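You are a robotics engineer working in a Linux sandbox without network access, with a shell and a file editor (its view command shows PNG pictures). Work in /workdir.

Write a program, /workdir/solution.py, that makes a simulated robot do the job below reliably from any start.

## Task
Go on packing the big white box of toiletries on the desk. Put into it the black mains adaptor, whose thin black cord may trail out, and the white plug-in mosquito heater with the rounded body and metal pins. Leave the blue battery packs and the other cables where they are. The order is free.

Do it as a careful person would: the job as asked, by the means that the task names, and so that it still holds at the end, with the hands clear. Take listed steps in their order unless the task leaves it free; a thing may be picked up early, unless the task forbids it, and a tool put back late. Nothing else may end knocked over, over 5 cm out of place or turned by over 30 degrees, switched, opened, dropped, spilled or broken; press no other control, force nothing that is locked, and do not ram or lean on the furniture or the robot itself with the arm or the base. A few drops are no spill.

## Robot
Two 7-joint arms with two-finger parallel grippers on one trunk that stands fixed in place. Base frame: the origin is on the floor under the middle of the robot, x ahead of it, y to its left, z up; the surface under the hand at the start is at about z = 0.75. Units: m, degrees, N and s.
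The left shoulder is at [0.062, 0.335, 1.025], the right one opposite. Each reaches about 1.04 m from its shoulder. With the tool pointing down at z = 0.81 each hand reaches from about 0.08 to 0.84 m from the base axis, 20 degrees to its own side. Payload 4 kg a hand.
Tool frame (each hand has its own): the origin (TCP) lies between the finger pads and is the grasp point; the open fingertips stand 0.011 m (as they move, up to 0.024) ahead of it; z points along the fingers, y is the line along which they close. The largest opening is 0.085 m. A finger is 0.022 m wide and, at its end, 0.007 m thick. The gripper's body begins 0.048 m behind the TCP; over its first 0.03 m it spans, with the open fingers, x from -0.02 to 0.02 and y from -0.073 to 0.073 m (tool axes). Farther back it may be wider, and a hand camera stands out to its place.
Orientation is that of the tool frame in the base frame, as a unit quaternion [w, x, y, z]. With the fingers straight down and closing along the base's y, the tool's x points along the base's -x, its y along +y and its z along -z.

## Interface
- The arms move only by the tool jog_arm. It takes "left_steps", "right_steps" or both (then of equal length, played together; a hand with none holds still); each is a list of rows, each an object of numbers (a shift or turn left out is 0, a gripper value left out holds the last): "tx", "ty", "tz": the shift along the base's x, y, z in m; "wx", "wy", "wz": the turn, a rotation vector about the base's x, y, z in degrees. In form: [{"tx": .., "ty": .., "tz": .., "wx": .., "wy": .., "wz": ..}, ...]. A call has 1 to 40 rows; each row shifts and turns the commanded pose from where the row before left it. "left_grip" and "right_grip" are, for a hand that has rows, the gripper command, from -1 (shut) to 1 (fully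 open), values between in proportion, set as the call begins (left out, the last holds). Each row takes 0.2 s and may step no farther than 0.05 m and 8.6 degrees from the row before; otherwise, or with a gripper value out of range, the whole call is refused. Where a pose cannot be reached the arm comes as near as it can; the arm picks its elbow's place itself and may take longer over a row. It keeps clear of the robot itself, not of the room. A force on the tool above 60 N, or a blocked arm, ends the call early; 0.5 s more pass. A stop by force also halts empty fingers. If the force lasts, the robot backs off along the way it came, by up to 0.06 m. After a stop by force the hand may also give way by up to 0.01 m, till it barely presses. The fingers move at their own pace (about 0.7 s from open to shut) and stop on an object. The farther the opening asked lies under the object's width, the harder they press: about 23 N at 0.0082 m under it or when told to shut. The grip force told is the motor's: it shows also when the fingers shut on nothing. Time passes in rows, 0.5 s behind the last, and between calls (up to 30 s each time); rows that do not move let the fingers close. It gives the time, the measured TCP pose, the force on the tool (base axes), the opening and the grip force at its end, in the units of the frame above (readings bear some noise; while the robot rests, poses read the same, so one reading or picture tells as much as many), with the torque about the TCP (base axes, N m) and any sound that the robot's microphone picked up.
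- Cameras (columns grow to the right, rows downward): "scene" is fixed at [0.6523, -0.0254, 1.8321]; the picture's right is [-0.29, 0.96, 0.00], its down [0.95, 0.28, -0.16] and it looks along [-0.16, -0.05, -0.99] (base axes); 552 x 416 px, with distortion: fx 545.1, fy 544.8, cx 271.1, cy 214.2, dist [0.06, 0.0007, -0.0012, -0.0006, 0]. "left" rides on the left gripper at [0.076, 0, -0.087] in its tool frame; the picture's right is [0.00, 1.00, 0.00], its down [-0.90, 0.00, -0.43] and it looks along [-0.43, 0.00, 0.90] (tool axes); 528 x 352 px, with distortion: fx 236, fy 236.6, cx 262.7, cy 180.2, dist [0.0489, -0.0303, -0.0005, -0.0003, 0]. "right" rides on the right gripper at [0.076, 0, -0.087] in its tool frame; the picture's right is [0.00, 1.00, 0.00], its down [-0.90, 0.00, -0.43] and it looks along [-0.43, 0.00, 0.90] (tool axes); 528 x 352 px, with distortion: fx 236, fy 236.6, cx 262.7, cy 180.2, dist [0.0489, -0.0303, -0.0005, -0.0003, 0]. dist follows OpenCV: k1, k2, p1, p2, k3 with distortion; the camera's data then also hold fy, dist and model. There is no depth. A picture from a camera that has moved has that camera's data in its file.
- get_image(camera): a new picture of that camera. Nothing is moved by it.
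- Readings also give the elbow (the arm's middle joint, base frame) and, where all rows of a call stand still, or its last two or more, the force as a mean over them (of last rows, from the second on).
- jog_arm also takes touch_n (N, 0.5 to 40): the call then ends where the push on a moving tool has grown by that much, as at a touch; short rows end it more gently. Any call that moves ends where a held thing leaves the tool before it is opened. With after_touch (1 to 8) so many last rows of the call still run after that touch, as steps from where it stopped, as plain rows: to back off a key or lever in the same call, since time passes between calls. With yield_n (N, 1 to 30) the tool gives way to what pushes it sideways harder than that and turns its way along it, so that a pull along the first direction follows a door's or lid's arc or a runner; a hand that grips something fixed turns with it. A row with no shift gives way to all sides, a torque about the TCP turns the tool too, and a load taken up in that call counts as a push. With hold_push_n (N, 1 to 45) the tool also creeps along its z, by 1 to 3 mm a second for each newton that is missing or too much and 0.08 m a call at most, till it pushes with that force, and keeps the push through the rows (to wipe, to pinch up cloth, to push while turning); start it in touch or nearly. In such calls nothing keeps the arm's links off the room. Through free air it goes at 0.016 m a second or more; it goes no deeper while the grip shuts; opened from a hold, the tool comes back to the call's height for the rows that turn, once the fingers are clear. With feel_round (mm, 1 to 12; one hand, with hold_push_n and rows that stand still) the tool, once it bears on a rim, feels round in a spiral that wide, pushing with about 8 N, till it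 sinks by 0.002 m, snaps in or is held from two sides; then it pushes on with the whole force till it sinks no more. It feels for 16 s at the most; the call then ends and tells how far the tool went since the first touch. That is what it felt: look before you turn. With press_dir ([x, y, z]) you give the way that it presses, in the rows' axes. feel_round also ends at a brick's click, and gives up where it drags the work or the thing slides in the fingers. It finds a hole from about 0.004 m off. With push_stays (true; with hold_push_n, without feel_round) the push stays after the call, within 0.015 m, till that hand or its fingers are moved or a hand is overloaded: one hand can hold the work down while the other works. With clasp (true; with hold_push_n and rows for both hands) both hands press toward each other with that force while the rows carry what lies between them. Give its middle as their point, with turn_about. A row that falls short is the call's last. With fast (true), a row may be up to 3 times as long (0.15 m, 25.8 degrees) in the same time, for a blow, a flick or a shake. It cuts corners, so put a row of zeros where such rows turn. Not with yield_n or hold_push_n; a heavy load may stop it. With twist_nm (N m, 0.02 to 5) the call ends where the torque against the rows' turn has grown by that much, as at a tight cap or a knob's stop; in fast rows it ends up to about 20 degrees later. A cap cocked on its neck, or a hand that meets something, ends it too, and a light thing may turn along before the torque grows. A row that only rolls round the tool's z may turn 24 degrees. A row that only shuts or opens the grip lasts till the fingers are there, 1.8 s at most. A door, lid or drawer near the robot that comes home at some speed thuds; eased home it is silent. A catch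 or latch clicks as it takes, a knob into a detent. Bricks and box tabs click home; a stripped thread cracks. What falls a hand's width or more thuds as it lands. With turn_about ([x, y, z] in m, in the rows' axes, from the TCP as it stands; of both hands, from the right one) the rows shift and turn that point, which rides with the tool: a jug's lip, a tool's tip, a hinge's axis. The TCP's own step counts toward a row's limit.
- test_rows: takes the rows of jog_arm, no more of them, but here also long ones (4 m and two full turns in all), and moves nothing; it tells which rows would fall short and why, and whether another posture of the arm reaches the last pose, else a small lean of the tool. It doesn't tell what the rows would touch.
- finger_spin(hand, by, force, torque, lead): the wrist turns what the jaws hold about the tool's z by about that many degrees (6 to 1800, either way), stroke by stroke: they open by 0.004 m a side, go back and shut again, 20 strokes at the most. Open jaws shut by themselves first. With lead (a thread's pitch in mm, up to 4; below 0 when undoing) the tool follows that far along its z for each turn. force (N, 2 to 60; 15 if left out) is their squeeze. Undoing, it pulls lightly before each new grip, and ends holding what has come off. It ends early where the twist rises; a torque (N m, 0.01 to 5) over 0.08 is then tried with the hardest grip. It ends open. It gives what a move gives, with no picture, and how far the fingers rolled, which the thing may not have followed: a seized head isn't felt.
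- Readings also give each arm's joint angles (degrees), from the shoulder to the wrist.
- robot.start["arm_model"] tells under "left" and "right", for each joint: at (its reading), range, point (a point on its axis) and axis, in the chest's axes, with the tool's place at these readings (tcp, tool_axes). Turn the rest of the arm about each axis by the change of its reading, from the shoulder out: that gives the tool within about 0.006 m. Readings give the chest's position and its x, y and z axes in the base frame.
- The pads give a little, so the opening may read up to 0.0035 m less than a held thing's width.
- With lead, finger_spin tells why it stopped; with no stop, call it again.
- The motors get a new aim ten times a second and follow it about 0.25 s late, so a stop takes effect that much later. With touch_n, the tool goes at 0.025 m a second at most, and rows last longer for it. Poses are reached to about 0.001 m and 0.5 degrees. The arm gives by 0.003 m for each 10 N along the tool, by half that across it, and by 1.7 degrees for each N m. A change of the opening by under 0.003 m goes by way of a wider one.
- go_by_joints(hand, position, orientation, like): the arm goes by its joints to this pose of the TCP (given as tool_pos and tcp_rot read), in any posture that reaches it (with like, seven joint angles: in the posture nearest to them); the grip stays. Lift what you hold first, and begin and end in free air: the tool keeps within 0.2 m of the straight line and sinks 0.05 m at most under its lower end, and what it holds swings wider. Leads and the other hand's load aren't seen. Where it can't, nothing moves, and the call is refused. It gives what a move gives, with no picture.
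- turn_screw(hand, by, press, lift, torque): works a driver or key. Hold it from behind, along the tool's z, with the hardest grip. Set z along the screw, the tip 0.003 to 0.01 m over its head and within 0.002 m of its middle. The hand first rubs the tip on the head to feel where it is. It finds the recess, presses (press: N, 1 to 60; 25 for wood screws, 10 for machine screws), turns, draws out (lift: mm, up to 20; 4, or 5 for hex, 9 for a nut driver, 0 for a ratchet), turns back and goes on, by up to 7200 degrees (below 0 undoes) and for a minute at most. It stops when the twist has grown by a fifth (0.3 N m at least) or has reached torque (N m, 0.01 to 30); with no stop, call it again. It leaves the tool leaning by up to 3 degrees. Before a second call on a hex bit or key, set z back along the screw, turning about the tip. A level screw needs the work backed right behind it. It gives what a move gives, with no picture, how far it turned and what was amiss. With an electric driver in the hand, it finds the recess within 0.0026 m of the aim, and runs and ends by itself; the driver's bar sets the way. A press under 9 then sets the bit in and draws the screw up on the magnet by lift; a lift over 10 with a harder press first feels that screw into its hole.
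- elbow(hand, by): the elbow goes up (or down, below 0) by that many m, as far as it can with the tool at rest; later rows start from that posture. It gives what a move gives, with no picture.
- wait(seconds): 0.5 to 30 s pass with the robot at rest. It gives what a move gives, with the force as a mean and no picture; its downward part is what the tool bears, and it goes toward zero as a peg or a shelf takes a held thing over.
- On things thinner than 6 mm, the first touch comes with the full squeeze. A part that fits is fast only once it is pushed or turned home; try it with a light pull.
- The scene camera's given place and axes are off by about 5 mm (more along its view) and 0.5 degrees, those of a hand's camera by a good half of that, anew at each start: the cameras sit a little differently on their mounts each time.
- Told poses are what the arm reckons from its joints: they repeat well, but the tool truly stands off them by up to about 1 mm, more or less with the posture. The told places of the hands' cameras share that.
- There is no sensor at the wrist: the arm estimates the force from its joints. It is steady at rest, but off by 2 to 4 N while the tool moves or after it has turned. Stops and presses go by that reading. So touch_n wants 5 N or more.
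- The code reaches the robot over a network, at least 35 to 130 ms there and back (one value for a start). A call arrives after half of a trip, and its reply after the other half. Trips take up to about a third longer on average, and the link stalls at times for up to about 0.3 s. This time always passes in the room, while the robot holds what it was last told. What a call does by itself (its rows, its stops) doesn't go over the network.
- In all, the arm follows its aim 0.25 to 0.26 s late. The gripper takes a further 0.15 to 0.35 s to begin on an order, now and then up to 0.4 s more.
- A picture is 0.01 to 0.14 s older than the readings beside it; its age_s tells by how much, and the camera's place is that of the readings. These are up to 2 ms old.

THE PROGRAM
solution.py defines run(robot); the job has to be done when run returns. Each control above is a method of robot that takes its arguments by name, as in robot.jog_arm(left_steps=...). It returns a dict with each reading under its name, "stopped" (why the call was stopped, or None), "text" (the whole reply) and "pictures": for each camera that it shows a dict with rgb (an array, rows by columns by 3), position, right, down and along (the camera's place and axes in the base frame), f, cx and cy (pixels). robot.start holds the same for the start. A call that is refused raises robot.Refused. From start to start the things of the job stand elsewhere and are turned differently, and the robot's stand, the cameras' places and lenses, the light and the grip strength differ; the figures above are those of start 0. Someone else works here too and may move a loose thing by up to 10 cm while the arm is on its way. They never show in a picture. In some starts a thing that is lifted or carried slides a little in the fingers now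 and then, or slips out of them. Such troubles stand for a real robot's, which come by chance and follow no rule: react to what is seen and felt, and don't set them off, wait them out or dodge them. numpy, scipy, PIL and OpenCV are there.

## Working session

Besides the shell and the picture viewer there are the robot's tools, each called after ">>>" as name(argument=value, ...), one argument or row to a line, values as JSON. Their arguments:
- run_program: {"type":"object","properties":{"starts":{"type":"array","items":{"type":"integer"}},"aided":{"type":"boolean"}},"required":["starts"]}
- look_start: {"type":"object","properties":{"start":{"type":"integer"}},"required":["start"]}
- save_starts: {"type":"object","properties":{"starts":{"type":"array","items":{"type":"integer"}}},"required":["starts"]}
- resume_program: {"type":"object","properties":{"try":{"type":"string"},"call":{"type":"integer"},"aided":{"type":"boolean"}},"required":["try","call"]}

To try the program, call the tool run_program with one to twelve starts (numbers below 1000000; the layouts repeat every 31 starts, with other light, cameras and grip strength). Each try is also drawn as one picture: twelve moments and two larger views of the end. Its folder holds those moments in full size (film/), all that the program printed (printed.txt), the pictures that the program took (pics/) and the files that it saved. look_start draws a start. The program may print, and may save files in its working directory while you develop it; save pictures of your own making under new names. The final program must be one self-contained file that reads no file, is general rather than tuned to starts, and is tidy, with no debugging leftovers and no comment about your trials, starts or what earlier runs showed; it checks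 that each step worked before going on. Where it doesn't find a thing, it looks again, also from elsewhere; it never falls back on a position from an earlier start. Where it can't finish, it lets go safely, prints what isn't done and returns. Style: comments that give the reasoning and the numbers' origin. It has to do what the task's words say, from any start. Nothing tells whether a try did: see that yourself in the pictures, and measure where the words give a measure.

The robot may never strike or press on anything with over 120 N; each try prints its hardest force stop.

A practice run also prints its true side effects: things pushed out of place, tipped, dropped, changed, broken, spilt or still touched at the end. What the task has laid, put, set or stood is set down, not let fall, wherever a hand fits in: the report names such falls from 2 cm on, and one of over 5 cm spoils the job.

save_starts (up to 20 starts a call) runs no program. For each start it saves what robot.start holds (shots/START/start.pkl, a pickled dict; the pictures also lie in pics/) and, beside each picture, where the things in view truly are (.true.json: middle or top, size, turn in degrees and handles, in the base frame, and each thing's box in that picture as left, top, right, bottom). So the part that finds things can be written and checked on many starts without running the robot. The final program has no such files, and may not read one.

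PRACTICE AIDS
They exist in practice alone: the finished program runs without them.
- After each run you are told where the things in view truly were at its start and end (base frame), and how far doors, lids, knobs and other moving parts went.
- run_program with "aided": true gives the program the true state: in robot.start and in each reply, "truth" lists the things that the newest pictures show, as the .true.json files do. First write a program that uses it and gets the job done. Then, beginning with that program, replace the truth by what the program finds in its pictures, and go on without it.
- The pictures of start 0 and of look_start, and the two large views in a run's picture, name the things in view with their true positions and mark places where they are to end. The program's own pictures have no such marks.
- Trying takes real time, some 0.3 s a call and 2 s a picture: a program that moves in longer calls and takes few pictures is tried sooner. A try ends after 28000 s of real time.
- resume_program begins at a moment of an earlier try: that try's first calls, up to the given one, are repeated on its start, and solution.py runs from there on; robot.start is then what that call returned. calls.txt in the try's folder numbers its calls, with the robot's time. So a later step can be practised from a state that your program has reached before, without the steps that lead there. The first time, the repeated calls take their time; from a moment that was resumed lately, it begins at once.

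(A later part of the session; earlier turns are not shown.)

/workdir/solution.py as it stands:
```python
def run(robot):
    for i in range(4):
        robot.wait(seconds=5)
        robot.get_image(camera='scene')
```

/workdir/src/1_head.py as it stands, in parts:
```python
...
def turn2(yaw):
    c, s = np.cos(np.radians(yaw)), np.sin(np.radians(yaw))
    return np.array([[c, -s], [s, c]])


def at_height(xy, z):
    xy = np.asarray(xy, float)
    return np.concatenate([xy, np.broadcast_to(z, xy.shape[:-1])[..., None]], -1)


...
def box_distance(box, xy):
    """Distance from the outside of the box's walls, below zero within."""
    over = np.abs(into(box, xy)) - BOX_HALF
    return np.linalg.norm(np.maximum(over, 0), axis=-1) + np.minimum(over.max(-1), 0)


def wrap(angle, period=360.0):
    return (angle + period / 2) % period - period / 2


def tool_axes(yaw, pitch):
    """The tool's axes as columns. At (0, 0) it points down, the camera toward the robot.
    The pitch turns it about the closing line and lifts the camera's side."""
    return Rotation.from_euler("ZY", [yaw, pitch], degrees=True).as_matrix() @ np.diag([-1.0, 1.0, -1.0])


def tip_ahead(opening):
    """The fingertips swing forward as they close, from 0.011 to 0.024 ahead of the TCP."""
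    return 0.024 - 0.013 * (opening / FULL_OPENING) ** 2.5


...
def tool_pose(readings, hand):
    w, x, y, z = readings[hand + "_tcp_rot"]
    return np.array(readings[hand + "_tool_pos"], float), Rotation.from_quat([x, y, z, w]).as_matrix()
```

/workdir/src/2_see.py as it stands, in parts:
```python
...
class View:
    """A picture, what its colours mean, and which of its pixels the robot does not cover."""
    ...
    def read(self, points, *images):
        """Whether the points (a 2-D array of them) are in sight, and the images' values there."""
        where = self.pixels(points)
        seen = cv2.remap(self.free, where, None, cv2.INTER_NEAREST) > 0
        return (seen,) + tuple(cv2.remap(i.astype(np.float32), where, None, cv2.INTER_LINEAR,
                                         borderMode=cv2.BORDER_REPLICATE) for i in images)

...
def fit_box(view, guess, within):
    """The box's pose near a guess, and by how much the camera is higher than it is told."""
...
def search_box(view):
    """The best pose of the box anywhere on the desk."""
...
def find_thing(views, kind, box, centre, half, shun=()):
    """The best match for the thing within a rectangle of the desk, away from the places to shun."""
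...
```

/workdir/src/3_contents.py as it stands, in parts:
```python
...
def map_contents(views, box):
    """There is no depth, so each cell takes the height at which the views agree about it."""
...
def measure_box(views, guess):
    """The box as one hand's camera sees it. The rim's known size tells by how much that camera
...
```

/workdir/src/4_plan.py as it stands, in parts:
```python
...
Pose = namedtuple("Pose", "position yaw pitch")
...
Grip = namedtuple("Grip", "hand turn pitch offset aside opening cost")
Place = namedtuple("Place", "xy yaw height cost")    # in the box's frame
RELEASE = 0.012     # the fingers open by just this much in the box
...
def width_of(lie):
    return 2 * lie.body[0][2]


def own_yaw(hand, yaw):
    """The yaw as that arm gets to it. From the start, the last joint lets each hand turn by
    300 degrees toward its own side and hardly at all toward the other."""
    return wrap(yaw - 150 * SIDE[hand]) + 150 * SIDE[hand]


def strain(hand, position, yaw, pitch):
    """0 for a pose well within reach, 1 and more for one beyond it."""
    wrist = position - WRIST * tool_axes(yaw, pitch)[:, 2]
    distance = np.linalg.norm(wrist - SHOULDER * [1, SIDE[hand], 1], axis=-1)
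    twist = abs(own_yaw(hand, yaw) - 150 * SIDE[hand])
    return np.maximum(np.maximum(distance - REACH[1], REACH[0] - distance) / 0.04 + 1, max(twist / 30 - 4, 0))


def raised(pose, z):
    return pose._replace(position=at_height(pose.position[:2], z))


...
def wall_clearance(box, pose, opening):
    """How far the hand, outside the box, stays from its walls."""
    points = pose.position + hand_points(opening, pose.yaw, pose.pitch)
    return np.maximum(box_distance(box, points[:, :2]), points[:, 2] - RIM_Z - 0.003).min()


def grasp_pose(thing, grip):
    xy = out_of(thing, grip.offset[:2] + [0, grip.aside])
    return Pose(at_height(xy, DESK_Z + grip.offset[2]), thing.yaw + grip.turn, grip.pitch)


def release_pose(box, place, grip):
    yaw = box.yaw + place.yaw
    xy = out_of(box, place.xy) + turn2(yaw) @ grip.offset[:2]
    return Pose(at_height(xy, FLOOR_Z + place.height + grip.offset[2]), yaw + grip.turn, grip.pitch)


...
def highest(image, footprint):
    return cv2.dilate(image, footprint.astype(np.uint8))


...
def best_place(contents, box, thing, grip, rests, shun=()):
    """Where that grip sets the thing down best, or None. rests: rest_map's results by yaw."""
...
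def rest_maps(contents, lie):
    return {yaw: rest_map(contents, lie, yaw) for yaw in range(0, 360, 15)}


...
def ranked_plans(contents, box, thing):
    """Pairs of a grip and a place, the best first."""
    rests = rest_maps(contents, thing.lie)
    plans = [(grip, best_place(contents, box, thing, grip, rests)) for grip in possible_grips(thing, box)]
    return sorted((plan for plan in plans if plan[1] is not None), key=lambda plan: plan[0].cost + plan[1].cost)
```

View /workdir/dev/a.png

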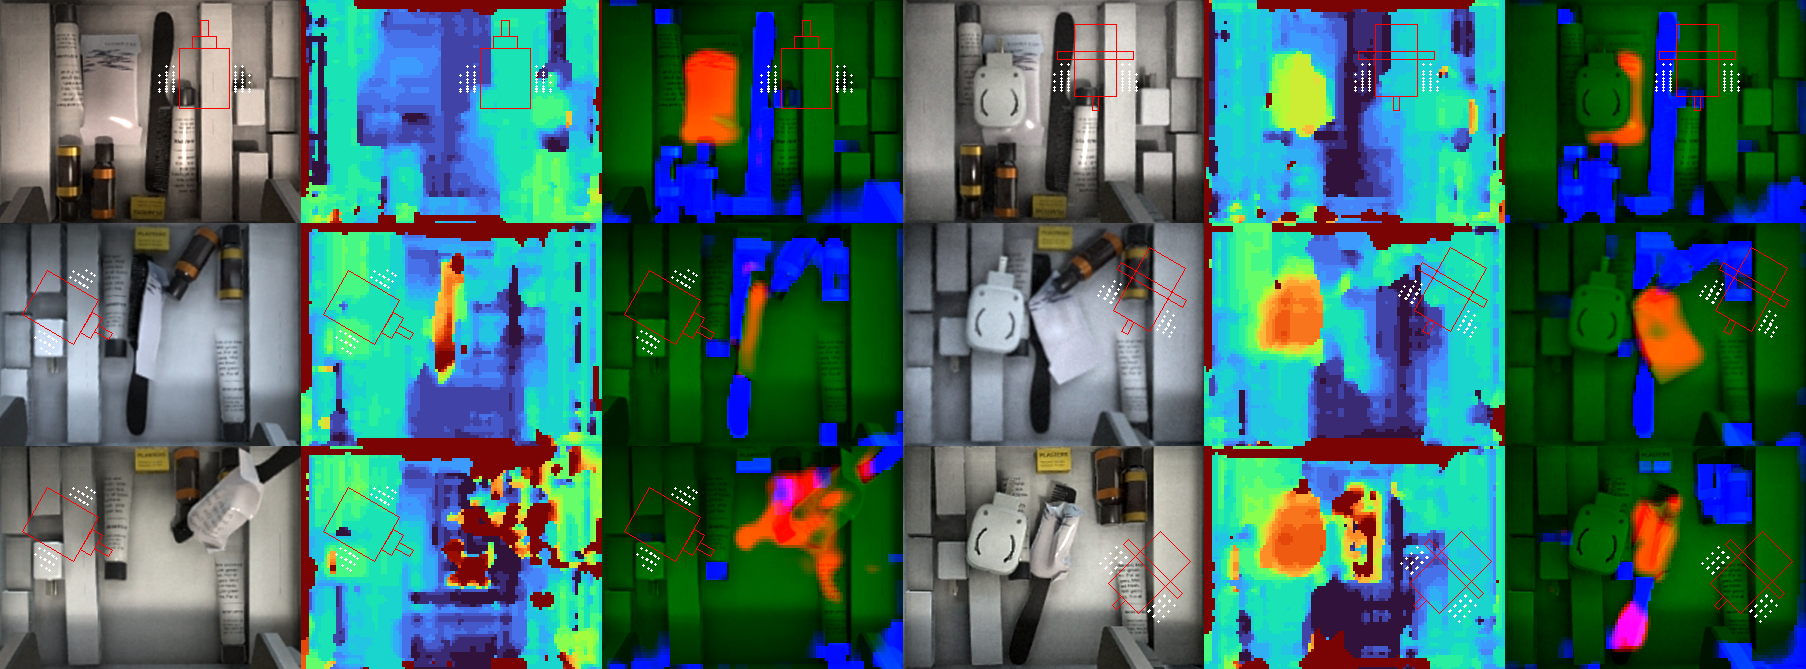

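```bash
cd /workdir; sed -i 's/    return cv2.dilate(image, footprint.astype(np.uint8))/    return cv2.dilate(image, footprint.astype(np.uint8), borderType=cv2.BORDER_REPLICATE)/' src/4_plan.py
cat > src/5_move.py <<'E'
# ---------------------------------------------------------------- moving

class Setback(Exception):
    """A step did not work out; the next try begins with a new look."""


TOUCH = 5.0    # N; the least that the force estimate tells from its own error


def park_pose(hand):
    """Out of the other arm's way and the scene camera's, the camera toward the desk's middle."""
    return Pose(np.array([0.38, 0.44 * SIDE[hand], 1.10]), 130 * SIDE[hand], 35)


def viewing_pose(hand, target, eye_z):
    """The camera over a point of the desk; where that is out of reach, it looks in from the robot's side."""
    poses = []
    for yaw, pitch in product((180, 135, 90), (CAMERA_TILT, 35, 45)):
        yaw *= SIDE[hand]
        back = turn2(yaw)[:, 0] * (eye_z - RIM_Z) * np.tan(np.radians(pitch - CAMERA_TILT))
        poses.append(Pose(at_height(target + back, eye_z) - tool_axes(yaw, pitch) @ CAMERA, yaw, pitch))
    return min(poses, key=lambda pose: max(strain(hand, *pose), 0.9))


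class Arms:
    """The robot's controls in terms of poses, and its latest readings."""

    def __init__(self, robot):
        self.robot, self.readings = robot, robot.start

    def look(self, camera):
        return View(camera, self.robot.get_image(camera=camera)["pictures"][camera], self.readings)

    def width(self, hand):
        return self.readings[hand + "_width"]

    def pose(self, hand):
        position, axes = tool_pose(self.readings, hand)
        yaw, pitch = np.degrees(np.arctan2([-axes[0, 1], axes[2, 0]], [axes[1, 1], -axes[2, 2]]))
        return Pose(position, own_yaw(hand, yaw), pitch)

    def rows(self, hand, poses, step, angle=7.0):
        """Rows along straight lines from the hand's pose through the given ones."""
        rows, (position, axes) = [], tool_pose(self.readings, hand)
        way = [np.array([*p.position, own_yaw(hand, p.yaw), p.pitch]) for p in (self.pose(hand), *poses)]
        for start, end in zip(way, way[1:]):
            count = max(np.linalg.norm((end - start)[:3]) / step, np.linalg.norm((end - start)[3:]) / angle)
            for point in np.linspace(start, end, int(count) + 2)[1:]:
                turned = tool_axes(*point[3:])
                turn = Rotation.from_matrix(turned @ axes.T).as_rotvec(degrees=True)
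                rows.append(dict(zip(("tx", "ty", "tz", "wx", "wy", "wz"), map(float, [*(point[:3] - position), *turn]))))
                position, axes = point[:3], turned
        return rows

    def jog(self, hand, rows, **options):
        """Play the rows, 40 to a call. True if something stopped them."""
        for first in range(0, len(rows), 40):
            self.readings = self.robot.jog_arm(**{hand + "_steps": rows[first:first + 40]}, **options)
            if self.readings["stopped"]:
                return True
        return False

    def can_follow(self, hand, poses):
        reply = self.robot.test_rows(**{hand + "_steps": self.rows(hand, poses, 0.3, 45.0)})
        return not reply.get(hand + " hand would fall short")

    def move(self, hand, *poses, step=0.04, within=0.004):
        """Through free air. The last row stands still, so that the arm is at rest for a picture."""
        for _ in range(2):
            if self.jog(hand, self.rows(hand, poses, step) + [{"tz": 0.0}]):
                raise Setback(f"the {hand} arm {self.readings['stopped']}")
            poses, reached = poses[-1:], self.pose(hand)
            if np.linalg.norm(reached.position - poses[0].position) < within:
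                return
        raise Setback(f"the {hand} arm does not get to its pose")

    def feel(self, hand, pose, step=0.005, force=TOUCH):
        """Toward a pose until something is touched; True if so."""
        return self.jog(hand, self.rows(hand, [pose], step), touch_n=force)

    def rise(self, hand):
        """Straight up to above the rim, slowly over the first 0.03."""
        pose = self.pose(hand)
        if pose.position[2] < CARRY_Z - 0.035:
            self.move(hand, raised(pose, pose.position[2] + 0.03), step=0.008, within=0.01)
        if pose.position[2] < CARRY_Z - 0.005:
            self.move(hand, raised(pose, CARRY_Z), step=0.025, within=0.01)

    def park(self, hand):
        if np.linalg.norm(self.pose(hand).position - park_pose(hand).position) > 0.05:
            self.rise(hand)
            self.move(hand, park_pose(hand), within=0.05)

    def make_room_for(self, hand):
        self.park("left" if hand == "right" else "right")
        self.rise(hand)

    def set_opening(self, hand, opening):
        command = float(np.clip(2 * opening / FULL_OPENING - 1, -1, 1))
        self.jog(hand, [{"tz": 0.0}], **{hand + "_grip": command})


E
cat > src/6_job.py <<'E'
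# ---------------------------------------------------------------- the job

SURE = 0.55      # from close by the things match by 0.7 to 0.9, anything else by under 0.5
TRIES = 6        # for each thing
VANTAGES = [(0.55, 0.15), (0.55, -0.15), (0.78, 0.33), (0.78, -0.33), (0.36, 0.15), (0.36, -0.15), (0.88, 0.0)]


def nearer_hand(xy):
    return "left" if xy[1] > 0 else "right"


def heap_grew(before, after, kind, where=True):
    """Whether the box holds a new patch as wide and high as a good part of the thing."""
    rise = cv2.morphologyEx(after.height - before.height, cv2.MORPH_OPEN, np.ones((5, 5)))
    new = (rise > 0.012) & (after.restless < 0.5) & where
    x0, x1, half = kind.lies[0].body[0]
    return new.sum() * CELL ** 2 > 0.35 * (x1 - x0) * 2 * half


class Packer:
    def __init__(self, robot):
        self.arms = Arms(robot)
        self.box = None
        self.contents = None
        self.held = None    # while a thing is in the fingers: the hand, and the pose where it took it

    # ---- finding

    def look_from_above(self, hand, xy, eye_z=1.07):
        self.arms.make_room_for(hand)
        self.arms.move(hand, viewing_pose(hand, np.asarray(xy), eye_z), within=0.05)
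        return self.arms.look(hand)

    def adopt_box(self, box, trust):
        """Take a sighting of the box over, unless it differs by less than that camera's error."""
        if box.score < 0.45:
            return False
        if self.box is None:
            self.box = box
        else:    # its two ends are alike; the map of the contents has to keep its own
            turned = wrap(box.yaw - self.box.yaw, 180)
            if np.linalg.norm(box.xy - self.box.xy) > trust or abs(turned) > 3:
                self.box = box._replace(yaw=self.box.yaw + turned)
        return True

    def check_box(self, view):
        """The box may have been moved: it has to be seen where it is thought to be, or anew."""
        if not (self.adopt_box(fit_box(view, self.box, 0.015)[0], 0.0)
                or self.adopt_box(search_box(self.arms.look("scene")), 0.02)
                or self.adopt_box(search_box(view), 0.0)):
            raise Setback("the box is out of sight")

    def find_box(self, view):
        if not (self.adopt_box(search_box(view), 0.02) or any(
                self.adopt_box(search_box(self.look_from_above(nearer_hand(xy), xy, 1.2)), 0.0) for xy in VANTAGES)):
            raise Setback("the box is not to be found")

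    def find_on_desk(self, kind):
        """Try the likeliest places from close by, then search from other points. None if in vain."""
        for hand in SIDE:
            self.arms.park(hand)
        views = [self.arms.look(camera) for camera in ("scene", *SIDE)]
        self.find_box(views[0])
        shun = []
        for vantage in [None] * 3 + VANTAGES:
            if vantage:
                views = [self.look_from_above(nearer_hand(vantage), vantage, 1.15)]
            guess = find_thing(views, kind, self.box, WORK_CENTRE, WORK_HALF, shun)
            if guess.score > 0.3:
                thing = self.see_again(self.look_from_above(nearer_hand(guess.xy), guess.xy), guess)
                if thing.score > SURE:
                    return thing
                shun.append(guess.xy)
        return None

    def see_again(self, view, thing):
        """The thing and the box in a hand's picture; someone may have moved them by 0.1."""
        self.check_box(view)
        return find_thing([view], thing.kind, self.box, thing.xy, (0.12, 0.12))

    def inspect_box(self, hand):
        """Map the contents from four points, far enough apart for heights to 0.002."""
        views = [self.look_from_above(hand, self.box.xy + [0.03, 0.0], 1.08)]
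        self.check_box(views[0])
        views += [self.look_from_above(hand, self.box.xy + [-0.02, y * SIDE[hand]], 1.08) for y in (-0.06, 0, 0.06)]
        box = measure_box(views, self.box)
        if min(fit_box(view, box, 0.006)[0].score for view in views) < 0.45:
            raise Setback("the box was not in the same place in all pictures")
        self.box = box
        return map_contents(views, box)

    # ---- picking up

    def choose(self, thing):
        for grip, place in ranked_plans(self.contents, self.box, thing):
            take, give = grasp_pose(thing, grip), release_pose(self.box, place, grip)
            self.arms.make_room_for(grip.hand)
            above = raised(take, CARRY_Z)
            if self.arms.can_follow(grip.hand, [above, take, above, raised(give, CARRY_Z), give]):
                return grip, place
        return None

    def slide_clear(self, thing):
        """Too near the wall for the open hand: press on it with shut fingers and draw it away."""
        nudges = np.eye(2) * 0.001
        away = box_distance(self.box, thing.xy + nudges) - box_distance(self.box, thing.xy - nudges)
        away /= np.linalg.norm(away)
        yaw = np.degrees(np.arctan2(away[1], away[0])) + 180    # the hand leans away from the wall
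        tip = at_height(thing.xy, DESK_Z + thing.lie.height)
        axes = tool_axes(yaw, CAMERA_TILT)
        pose = Pose(tip - axes @ [-0.011, 0, tip_ahead(0)], yaw, CAMERA_TILT)
        hand = min(SIDE, key=lambda h: (max(strain(h, *pose), 0.5), h != nearer_hand(thing.xy)))
        if strain(hand, *pose) > 1 or wall_clearance(self.box, pose, 0.0) < 0.004:
            raise Setback(f"no hand gets at the {thing.kind.name}")
        self.arms.make_room_for(hand)
        self.arms.move(hand, raised(pose, CARRY_Z))
        if self.arms.feel(hand, raised(pose, pose.position[2] + 0.04)):
            raise Setback("the hand met something beside the box")
        seen = self.see_again(self.arms.look(hand), thing)
        if np.linalg.norm(seen.xy - thing.xy) < 0.008:
            self.arms.set_opening(hand, 0.0)
            if not self.arms.feel(hand, raised(pose, pose.position[2] - 0.01), step=0.003):
                raise Setback(f"the {thing.kind.name} is not under the fingers")
            start = self.arms.pose(hand)
            goal = start._replace(position=start.position + at_height(0.045 * away, 0.0))
            self.arms.jog(hand, self.arms.rows(hand, [goal], 0.004), hold_push_n=TOUCH, press_dir=[0.0, 0.0, -1.0])
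        self.arms.rise(hand)
        self.arms.set_opening(hand, FULL_OPENING)
        return self.see_again(self.arms.look(hand), thing)

    def go_down_to(self, thing, grip):
        """Bring the open fingers round the thing, looking from above and again from just over it.
        Gives the thing as last seen, and whether the hand went all the way."""
        hand, pose = grip.hand, grasp_pose(thing, grip)
        self.arms.move(hand, raised(pose, CARRY_Z))
        self.arms.set_opening(hand, grip.opening)
        for gap in (0.045, 0.0):
            seen = self.see_again(self.arms.look(hand), thing)
            pose = grasp_pose(seen, grip)
            if (seen.score < SURE or seen.lie is not thing.lie or np.linalg.norm(seen.xy - thing.xy) > 0.012
                    or abs(wrap(seen.yaw - thing.yaw)) > 12 or wall_clearance(self.box, pose, grip.opening) < 0.003):
                return seen, False
            thing = seen
            self.arms.move(hand, raised(pose, self.arms.pose(hand).position[2]), step=0.01)
            if self.arms.feel(hand, raised(pose, pose.position[2] + gap), force=TOUCH + 2):
                raise Setback(f"the hand met something on its way down to the {thing.kind.name}")
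        return thing, True

    def pick_up(self, thing):
        for _ in range(TRIES):
            if thing.score < SURE:
                break
            plan = self.choose(thing)
            if plan is None:
                thing = self.slide_clear(thing)
                continue
            grip, place = plan
            thing, arrived = self.go_down_to(thing, grip)
            if arrived:
                self.arms.set_opening(grip.hand, 0.0)
                self.held = grip.hand, self.arms.pose(grip.hand)
                # The pads give by up to 0.0035; a pad on the pins reads much wider.
                if abs(self.arms.width(grip.hand) - width_of(thing.lie)) > 0.006:
                    raise Setback(f"the fingers did not close on the {thing.kind.name}'s body")
                self.arms.rise(grip.hand)
                self.check_hold()
                return thing, grip, place
        raise Setback(f"the {thing.kind.name} is not where it was seen")

    # ---- setting down

    def check_hold(self):
        if self.arms.width(self.held[0]) < 0.012:    # narrower than any part but cord and pins
            raise Setback("it slipped out of the fingers")

    def lower(self, hand, pose, lowest):
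        """Down to a pose and on, gently, until the held thing lands. Gives the TCP's height."""
        for z, step in ((pose.position[2] + 0.015, 0.005), (lowest, 0.002)):
            if self.arms.pose(hand).position[2] > z and self.arms.feel(hand, raised(pose, z), step):
                break
        return self.arms.pose(hand).position[2]

    def let_go(self, hand):
        self.arms.set_opening(hand, self.arms.width(hand) + RELEASE)
        self.held = None
        self.arms.rise(hand)

    def put_in(self, thing, grip, place):
        hand, shun = grip.hand, []
        for _ in range(TRIES):
            if place is None:
                break
            planned = release_pose(self.box, place, grip)
            self.arms.rise(hand)
            self.arms.move(hand, raised(planned, CARRY_Z))
            self.check_box(self.arms.look(hand))
            pose = release_pose(self.box, place, grip)
            if np.linalg.norm(pose.position - planned.position) < 0.02:
                self.arms.move(hand, raised(pose, CARRY_Z), step=0.01)
                self.check_hold()
                landed = self.lower(hand, pose, FLOOR_Z + grip.offset[2] - 0.003)
                self.check_hold()
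                # Much too high, it is the hand that has met something, and the thing would fall.
                if landed < pose.position[2] + 0.018:
                    self.let_go(hand)
                    return place
                shun.append(place)
            place = best_place(self.contents, self.box, thing, grip, rest_maps(self.contents, thing.lie), shun)
        raise Setback(f"the {thing.kind.name} finds no place in the box")

    def free_hands(self):
        """After a setback: what is still held goes back to where it was taken from."""
        if self.held:
            hand, pose = self.held
            if self.arms.width(hand) > 0.002:
                if np.linalg.norm(self.arms.pose(hand).position - pose.position) > 0.01:
                    self.arms.rise(hand)
                    self.arms.move(hand, raised(pose, CARRY_Z))
                    self.lower(hand, pose, pose.position[2] - 0.003)
            self.let_go(hand)
        for hand in SIDE:
            self.arms.rise(hand)
            if self.arms.width(hand) < FULL_OPENING - 0.003:
                self.arms.set_opening(hand, FULL_OPENING)

    # ---- the whole of it

    def try_packing(self, kind, before):
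        """before: the box's contents without the thing, if they have been mapped."""
        self.free_hands()
        thing = self.find_on_desk(kind)
        if thing is None:    # it may have slipped into the box
            self.contents = self.inspect_box(nearer_hand(self.box.xy))
            return before is not None and heap_grew(before, self.contents, kind)
        if self.contents is None:
            self.contents = self.inspect_box(nearer_hand(self.box.xy))
        before = self.contents
        thing, grip, place = self.pick_up(thing)
        place = self.put_in(thing, grip, place)
        self.free_hands()
        self.contents = self.inspect_box(grip.hand)
        return heap_grew(before, self.contents, kind, np.linalg.norm(CELLS - place.xy, axis=-1) < 0.06)


def run(robot):
    packer, undone = Packer(robot), []
    # The heater first: the adaptor's cord sweeps over the desk and then lies across the rim.
    for kind in (HEATER, ADAPTOR):
        before = None
        for _ in range(TRIES):
            before = before or packer.contents
            try:
                if packer.try_packing(kind, before):
                    print(f"The {kind.name} lies in the box.")
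                    break
                print(f"The {kind.name} is not seen in the box.")
            except (Setback, robot.Refused) as setback:
                print(f"Setback with the {kind.name}: {setback}.")
        else:
            undone.append(kind.name)
    try:
        packer.free_hands()
        for hand in SIDE:
            packer.arms.park(hand)
    except (Setback, robot.Refused) as setback:
        print(f"Not done: the hands are not clear, as {setback}.")
    for name in undone:
        print(f"Not done: the {name} is not known to be in the box.")
E
cat > dev/log_tail.py <<'E'


# ======== dev logging
import pickle as _pk, sys as _sys, time as _time
_LOG = []
_look = Arms.look
def _caller(n=2):
    f = _sys._getframe(n); names = []
    while f and len(names) < 3:
        if f.f_code.co_name not in ('<listcomp>', '<genexpr>', '<lambda>', '_w'): names.append(f.f_code.co_name)
        f = f.f_back
    return '<'.join(names)
def _l(self, camera):
    v = _look(self, camera)
    _LOG.append(dict(tag=_caller(), cam=camera, pic=v.picture, state={k: x for k, x in self.readings.items() if k not in ('pictures', 'truth', 'text', 'arm_model')}))
    print('   pic', len(_LOG) - 1, camera, _caller())
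    return v
Arms.look = _l
_jog = Arms.jog
def _j(self, hand, rows, **o):
    s = _jog(self, hand, rows, **o); r = self.readings; p = self.pose(hand)
    print('   %6.1f %s %-38s %s y%.0f p%.0f w%.4f g%.0f F%s %s' % (r['time_s'], hand[0], _caller(), p.position.round(4), p.yaw, p.pitch, r[hand + '_width'], r[hand + '_grip_force'], r[hand + '_force'], (r['stopped'] or '')[:130]))
    return s
Arms.jog = _j
def _fmt(x):
    if isinstance(x, Thing): return 'Thing(%s L%d %s %.0f s=%.2f)' % (x.kind.name, x.kind.lies.index(x.lie), x.xy.round(4), x.yaw, x.score)
    if isinstance(x, Box): return 'Box(%s %.1f s=%.2f)' % (np.round(x.xy, 4), x.yaw, x.score)
    if isinstance(x, Grip): return 'Grip(%s t%d p%d aside %.3f open %.3f c=%.2f)' % (x.hand, x.turn, x.pitch, x.aside, x.opening, x.cost)
    if isinstance(x, Place): return 'Place(%s %d h=%.3f c=%.2f)' % (x.xy.round(3), x.yaw, x.height, x.cost)
    if isinstance(x, Contents): return 'Contents'
    if isinstance(x, (list, tuple)): return '[' + ', '.join(_fmt(y) for y in x[:3]) + ']'
    return str(x)
_EV = []
def _wrap(f, name, keep=False):
    def _w(*a, **k):
        r = f(*a, **k); print(' *', name, _fmt(r))
        if keep: _EV.append((name, len(_LOG), _plain(r)))
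        return r
    return _w
def _plain(x):
    if isinstance(x, Thing): return dict(kind=x.kind.name, lie=x.kind.lies.index(x.lie), xy=x.xy, yaw=x.yaw, score=x.score)
    if hasattr(x, '_asdict'): return dict(x._asdict())
    if isinstance(x, (list, tuple)): return [_plain(y) for y in x]
    return x
for _n in ('find_thing', 'search_box', 'measure_box', 'map_contents', 'ranked_plans', 'heap_grew'):
    globals()[_n] = _wrap(globals()[_n], _n, True)
for _n in ('choose', 'put_in', 'pick_up'):
    setattr(Packer, _n, _wrap(getattr(Packer, _n), _n, True))
Arms.can_follow = _wrap(Arms.can_follow, 'can_follow')
_adopt = Packer.adopt_box
def _a(self, box, trust):
    r = _adopt(self, box, trust); print(' * box', _fmt(box), r); _EV.append(('box', len(_LOG), _plain(self.box))); return r
Packer.adopt_box = _a
_run = run
def run(robot):
    try: _run(robot)
    finally:
        _pk.dump(_LOG, open('log.pkl', 'wb')); _pk.dump(_EV, open('events.pkl', 'wb'))
E
cat > build.sh <<'E'
#!/bin/bash
cd /workdir; cat src/[1-6]_*.py > solution.py; [ "$1" = dev ] && cat dev/log_tail.py >> solution.py; [ -n "$2" ] && cat $2 >> solution.py; python3 -c "import ast;ast.parse(open('solution.py').read())" && wc -l solution.py
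E
chmod +x build.sh; ./build.sh dev; python3 -c "import solution"
```

```text
1013 solution.py
```

>>> run_program(
  starts=[11,16],
)

```text
start 11: the program ran to its end; ended at 143 s after 85 calls; force stops 0; side effects: none; picture: runs/007_start11/film.png
truly, at the start (base frame, m): black mains adaptor middle [0.564, -0.144, 0.765], turned -92.0 degrees; big white box middle [0.753, 0.053, 0.812], turned -91.0 degrees; white plug-in mosquito heater middle [0.58, 0.158, 0.764], turned -90.0 degrees; black cord of the mains adaptor middle [0.474, -0.147, 0.756]
truly, at the end (base frame, m): black mains adaptor middle [0.781, 0.119, 0.79], turned -83.0 degrees; big white box middle [0.753, 0.053, 0.812], turned -91.0 degrees; white plug-in mosquito heater middle [0.58, 0.158, 0.764], turned -90.0 degrees
truly, parts that move: red switch of the socket block turns from -12 (shut) to 12 (open) degrees: -12 at the start, -12 to -12 on the way, -12 at the end
0429 g42 F[-0.6, 0.3, -3.4] 
    113.7 l move<rise<pick_up                      [ 0.5436 -0.1444  0.9393] y212 p25 w0.0429 g43 F[0.0, 1.7, -1.8] 
 * pick_up [Thing(mains adaptor L0 [ 0.564 -0.133] -148 s=0.75), Grip(left t0 p25 aside 0.000 open 0.066 c=0.10), Place([ 0.078 -0.027] 120 h=0.024 c=1.00)]
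    116.3 l move<put_in<try_packing                [0.7606 0.117  0.9404] y209 p25 w0.0433 g43 F[0.5, 0.4, -2.9] 
   pic 37 left put_in<try_packing<run
 * box Box([0.7495 0.0515] 89.7 s=0.87) True
    117.5 l move<put_in<try_packing                [0.7577 0.1169 0.9404] y209 p25 w0.0433 g43 F[0.6, 1.4, -1.9] 
    122.9 l feel<lower<put_in                      [0.7575 0.1177 0.8196] y210 p25 w0.0429 g42 F[0.4, -0.7, -2.2] 
    124.3 l feel<lower<put_in                      [0.7579 0.1171 0.8186] y210 p25 w0.0429 g41 F[-1.5, -1.2, 3.0] stopped in row 4 (left hand): the force on the tool changed by as much as was asked; the commanded pose now lies on the row's line
    125.6 l set_opening<let_go<put_in              [0.7572 0.117  0.8186] y210 p25 w0.0551 g0 F[-0.9, -0.1, 2.1] 
    127.2 l move<rise<let_go                       [0.7578 0.1175 0.8487] y210 p25 w0.0547 g0 F[-0.9, 0.0, -0.5] 
    128.8 l move<rise<let_go                       [0.7566 0.1168 0.9399] y210 p25 w0.0547 g0 F[-2.3, 0.7, 0.8] 
 * put_in Place([ 0.078 -0.027] 120 h=0.024 c=1.00)
    130.2 l set_opening<free_hands<try_packing     [0.7565 0.1166 0.9401] y210 p25 w0.0851 g0 F[-3.0, 1.6, 1.0] 
    132.1 l move<look_from_above<inspect_box       [0.748  0.0522 0.9688] y180 p25 w0.0847 g0 F[-0.3, 0.9, 0.5] 
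   pic 38 left look_from_above<inspect_box<try_packing
 * box Box([0.752 0.055] 89.1 s=0.95) True
    133.5 l move<look_from_above<inspect_box       [ 0.7    -0.0054  0.9692] y180 p25 w0.0847 g0 F[-1.9, 0.5, 1.4] 
   pic 39 left look_from_above<inspect_box<try_packing
    135.1 l move<look_from_above<inspect_box       [0.6992 0.0556 0.9692] y180 p25 w0.0851 g0 F[-0.4, -0.5, 1.0] 
   pic 40 left look_from_above<inspect_box<try_packing
    136.5 l move<look_from_above<inspect_box       [0.6999 0.1143 0.9689] y180 p25 w0.0847 g0 F[-1.0, 0.5, 0.7] 
   pic 41 left look_from_above<inspect_box<try_packing
 * measure_box Box([0.7515 0.0548] 89.3 s=0.94)
 * map_contents Contents
 * heap_grew True
The mains adaptor lies in the box.
    143.1 l move<park<run                          [0.3792 0.44   1.0994] y130 p35 w0.0851 g0 F[-3.1, -0.9, 1.5] 
Not done: the mosquito heater is not known to be in the box.

start 16: the program ran to its end; ended at 143 s after 85 calls; force stops 0; side effects: none; picture: runs/007_start16/film.png
truly, at the start (base frame, m): black mains adaptor middle [0.514, -0.194, 0.765], turned -92.0 degrees; big white box middle [0.731, -0.042, 0.812], turned -90.0 degrees; white plug-in mosquito heater middle [0.53, 0.108, 0.764], turned -90.0 degrees; black cord of the mains adaptor middle [0.424, -0.197, 0.756]; barrel plug of the mains adaptor middle [0.512, -0.403, 0.754], turned -169.0 degrees; cap of the body lotion tube middle [0.635, -0.127, 0.767], turned -89.0 degrees; white carton of cotton pads middle [0.659, 0.091, 0.762], turned -90.0 degrees; white tube of body lotion middle [0.688, -0.126, 0.76], turned -89.0 degrees; broad white shoe cloth carton middle [0.733, -0.165, 0.762], turned -90.0 degrees
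truly, at the end (base frame, m): black mains adaptor middle [0.671, -0.046, 0.768], turned 118.0 degrees; big white box middle [0.731, -0.042, 0.812], turned -90.0 degrees; white plug-in mosquito heater middle [0.758, 0.038, 0.789], turned -89.0 degrees
48 p25 w0.0428 g34 F[-1.6, -0.9, -2.6] 
    112.4 r move<rise<pick_up                      [ 0.4987 -0.1933  0.9397] y-148 p25 w0.0428 g35 F[0.0, -1.6, -2.5] 
 * pick_up [Thing(mains adaptor L0 [ 0.518 -0.181] -148 s=0.80), Grip(right t0 p25 aside 0.000 open 0.066 c=0.04), Place([0.024 0.033] 180 h=0.022 c=4.75)]
    115.1 r move<put_in<try_packing                [ 0.6991 -0.0404  0.9392] y-89 p25 w0.0428 g34 F[-0.8, -0.3, -2.9] 
   pic 25 right put_in<try_packing<run
 * box Box([ 0.7302 -0.0378] 90.3 s=0.93) True
    116.3 r move<put_in<try_packing                [ 0.6974 -0.0361  0.9403] y-89 p25 w0.0428 g35 F[-0.3, -0.5, -1.9] 
    122.0 r feel<lower<put_in                      [ 0.6964 -0.0362  0.8198] y-90 p25 w0.0428 g35 F[-1.7, -0.3, 1.4] 
    125.0 r feel<lower<put_in                      [ 0.6973 -0.0357  0.8054] y-90 p25 w0.0428 g34 F[-1.0, 0.4, -1.2] stopped in row 12 (right hand): the force on the tool changed by as much as was asked; the commanded pose now lies on the row's li
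    126.2 r set_opening<let_go<put_in              [ 0.6977 -0.037   0.8053] y-90 p25 w0.0552 g0 F[-0.5, 0.2, -2.0] 
    127.9 r move<rise<let_go                       [ 0.697  -0.0368  0.8352] y-90 p25 w0.0552 g0 F[0.3, 1.0, -3.4] 
    129.7 r move<rise<let_go                       [ 0.6977 -0.0364  0.9399] y-90 p25 w0.0552 g0 F[0.8, 0.5, -1.8] 
 * put_in Place([0.024 0.033] 180 h=0.022 c=4.75)
    131.1 r set_opening<free_hands<try_packing     [ 0.6976 -0.0362  0.94  ] y-90 p25 w0.0853 g0 F[0.6, 1.1, -1.3] 
    134.5 r move<look_from_above<inspect_box       [ 0.7278 -0.0379  0.9686] y-180 p25 w0.0853 g0 F[1.0, 1.0, -1.1] 
   pic 26 right look_from_above<inspect_box<try_packing
 * box Box([ 0.7358 -0.0408] 90.3 s=0.99) True
    135.9 r move<look_from_above<inspect_box       [0.6833 0.0197 0.9689] y-180 p25 w0.0853 g0 F[1.5, 1.5, -1.7] 
   pic 27 right look_from_above<inspect_box<try_packing
    137.2 r move<look_from_above<inspect_box       [ 0.6842 -0.0416  0.969 ] y-180 p25 w0.0853 g0 F[1.6, 0.8, -0.3] 
   pic 28 right look_from_above<inspect_box<try_packing
    138.6 r move<look_from_above<inspect_box       [ 0.6828 -0.1005  0.9692] y-180 p25 w0.0853 g0 F[0.3, -0.9, -1.2] 
   pic 29 right look_from_above<inspect_box<try_packing
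 * measure_box Box([ 0.735 -0.041] 90.5 s=0.94)
 * map_contents Contents
 * heap_grew True
The mains adaptor lies in the box.
    143.3 r move<park<run                          [ 0.3806 -0.4399  1.1003] y-130 p35 w0.0853 g0 F[1.8, 1.1, -0.9]
```

```bash
cd /workdir; cut -c1-200 runs/007_start11/printed.txt | head -90
```

```text
      4.8 l move<park<find_on_desk                 [0.3799 0.4406 1.0996] y130 p35 w0.0851 g0 F[1.5, -2.7, 2.2] 
      9.6 r move<park<find_on_desk                 [ 0.3804 -0.4403  1.1007] y-130 p35 w0.0851 g0 F[1.0, -1.6, 2.9] 
   pic 0 scene find_on_desk<try_packing<run
   pic 1 left find_on_desk<try_packing<run
   pic 2 right find_on_desk<try_packing<run
 * search_box Box([0.749 0.049] 89.3 s=0.88)
 * box Box([0.749 0.049] 89.3 s=0.88) True
 * find_thing Thing(mosquito heater L0 [0.576 0.167] -86 s=0.64)
     15.3 l move<look_from_above<find_on_desk      [0.5435 0.1658 0.9592] y180 p25 w0.0851 g0 F[3.0, -0.7, 0.8] 
   pic 3 left look_from_above<find_on_desk<try_packing
 * box Box([0.752 0.051] 89.1 s=0.53) True
 * find_thing Thing(mosquito heater L0 [0.578 0.173] -90 s=0.85)
     18.0 l move<look_from_above<inspect_box       [0.75   0.0523 0.9685] y180 p25 w0.0851 g0 F[1.1, -0.4, 0.0] 
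   pic 4 left look_from_above<inspect_box<try_packing
 * box Box([0.7525 0.055 ] 89.3 s=0.96) True
     19.5 l move<look_from_above<inspect_box       [ 0.7    -0.0055  0.9689] y180 p25 w0.0851 g0 F[2.1, -0.2, 0.2] 
   pic 5 left look_from_above<inspect_box<try_packing
     20.8 l move<look_from_above<inspect_box       [0.7007 0.0554 0.97  ] y180 p25 w0.0851 g0 F[0.7, -1.5, 0.0] 
   pic 6 left look_from_above<inspect_box<try_packing
     22.2 l move<look_from_above<inspect_box       [0.7006 0.1151 0.9689] y180 p25 w0.0851 g0 F[2.8, -0.8, 0.5] 
   pic 7 left look_from_above<inspect_box<try_packing
 * measure_box Box([0.7515 0.0545] 89.4 s=0.92)
 * map_contents Contents
 * ranked_plans []
 * choose None
Setback with the mosquito heater: no hand gets at the mosquito heater.
     27.5 l move<park<find_on_desk                 [0.3795 0.44   1.0993] y130 p35 w0.0851 g0 F[1.7, -1.9, -0.4] 
   pic 8 scene find_on_desk<try_packing<run
   pic 9 left find_on_desk<try_packing<run
   pic 10 right find_on_desk<try_packing<run
 * search_box Box([0.7495 0.049 ] 89.3 s=0.87)
 * box Box([0.7495 0.049 ] 89.3 s=0.87) True
 * find_thing Thing(mosquito heater L0 [0.576 0.167] -86 s=0.64)
     33.3 l move<look_from_above<find_on_desk      [0.545  0.1671 0.9581] y180 p25 w0.0851 g0 F[0.4, -0.8, 2.8] 
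   pic 11 left look_from_above<find_on_desk<try_packing
 * box Box([0.751 0.052] 89.2 s=0.51) True
 * find_thing Thing(mosquito heater L0 [0.578 0.173] -90 s=0.84)
 * ranked_plans []
 * choose None
Setback with the mosquito heater: no hand gets at the mosquito heater.
     37.7 l move<park<find_on_desk                 [0.3796 0.44   1.102 ] y130 p35 w0.0851 g0 F[2.8, -2.3, 1.8] 
   pic 12 scene find_on_desk<try_packing<run
   pic 13 left find_on_desk<try_packing<run
   pic 14 right find_on_desk<try_packing<run
 * search_box Box([0.749 0.049] 89.3 s=0.88)
 * box Box([0.749 0.049] 89.3 s=0.88) True
 * find_thing Thing(mosquito heater L0 [0.576 0.167] -86 s=0.64)
     43.5 l move<look_from_above<find_on_desk      [0.5446 0.1668 0.9579] y180 p25 w0.0851 g0 F[2.2, -1.8, -1.6] 
   pic 15 left look_from_above<find_on_desk<try_packing
 * box Box([0.7505 0.0525] 89.2 s=0.52) True
 * find_thing Thing(mosquito heater L0 [0.578 0.173] -90 s=0.85)
 * ranked_plans []
 * choose None
Setback with the mosquito heater: no hand gets at the mosquito heater.
     47.7 l move<park<find_on_desk                 [0.3792 0.4409 1.1008] y130 p35 w0.0851 g0 F[4.4, -0.6, 1.0] 
   pic 16 scene find_on_desk<try_packing<run
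   pic 17 left find_on_desk<try_packing<run
   pic 18 right find_on_desk<try_packing<run
 * search_box Box([0.749 0.049] 89.3 s=0.88)
 * box Box([0.749 0.049] 89.3 s=0.88) True
 * find_thing Thing(mosquito heater L0 [0.576 0.167] -86 s=0.64)
     53.4 l move<look_from_above<find_on_desk      [0.5446 0.1672 0.9579] y180 p25 w0.0851 g0 F[0.8, 0.3, 2.1] 
   pic 19 left look_from_above<find_on_desk<try_packing
 * box Box([0.7515 0.0515] 89.0 s=0.52) True
 * find_thing Thing(mosquito heater L0 [0.578 0.173] -90 s=0.84)
 * ranked_plans []
 * choose None
Setback with the mosquito heater: no hand gets at the mosquito heater.
     57.7 l move<park<find_on_desk                 [0.3801 0.4399 1.101 ] y130 p35 w0.0851 g0 F[2.1, -1.3, 1.8] 
   pic 20 scene find_on_desk<try_packing<run
   pic 21 left find_on_desk<try_packing<run
   pic 22 right find_on_desk<try_packing<run
 * search_box Box([0.749 0.049] 89.3 s=0.88)
 * box Box([0.749 0.049] 89.3 s=0.88) True
 * find_thing Thing(mosquito heater L0 [0.576 0.167] -86 s=0.64)
     63.2 l move<look_from_above<find_on_desk      [0.5437 0.1673 0.9585] y180 p25 w0.0851 g0 F[3.0, 0.2, 0.9] 
   pic 23 left look_from_above<find_on_desk<try_packing
 * box Box([0.7525 0.0495] 89.1 s=0.54) True
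 * find_thing Thing(mosquito heater L0 [0.578 0.172] -90 s=0.85)
 * ranked_plans []
 * choose None
Setback with the mosquito heater: no hand gets at the mosquito heater.
     67.5 l move<park<find_on_desk                 [0.3799 0.4401 1.0995] y130 p35 w0.0851 g0 F[1.4, -0.4, 2.0] 
   pic 24 scene find_on_desk<try_packing<run
   pic 25 left find_on_desk<try_packing<run
   pic 26 right find_on_desk<try_packing<run
 * search_box Box([0.749 0.049] 89.3 s=0.88)
 * box Box([0.749 0.049] 89.3 s=0.88) True
 * find_thing Thing(mosquito heater L0 [0.576 0.167] -86 s=0.64)
     73.2 l move<look_from_above<find_on_desk      [0.5439 0.1671 0.9587] y180 p25 w0.0851 g0 F[2.0, -0.6, 0.8] 
```

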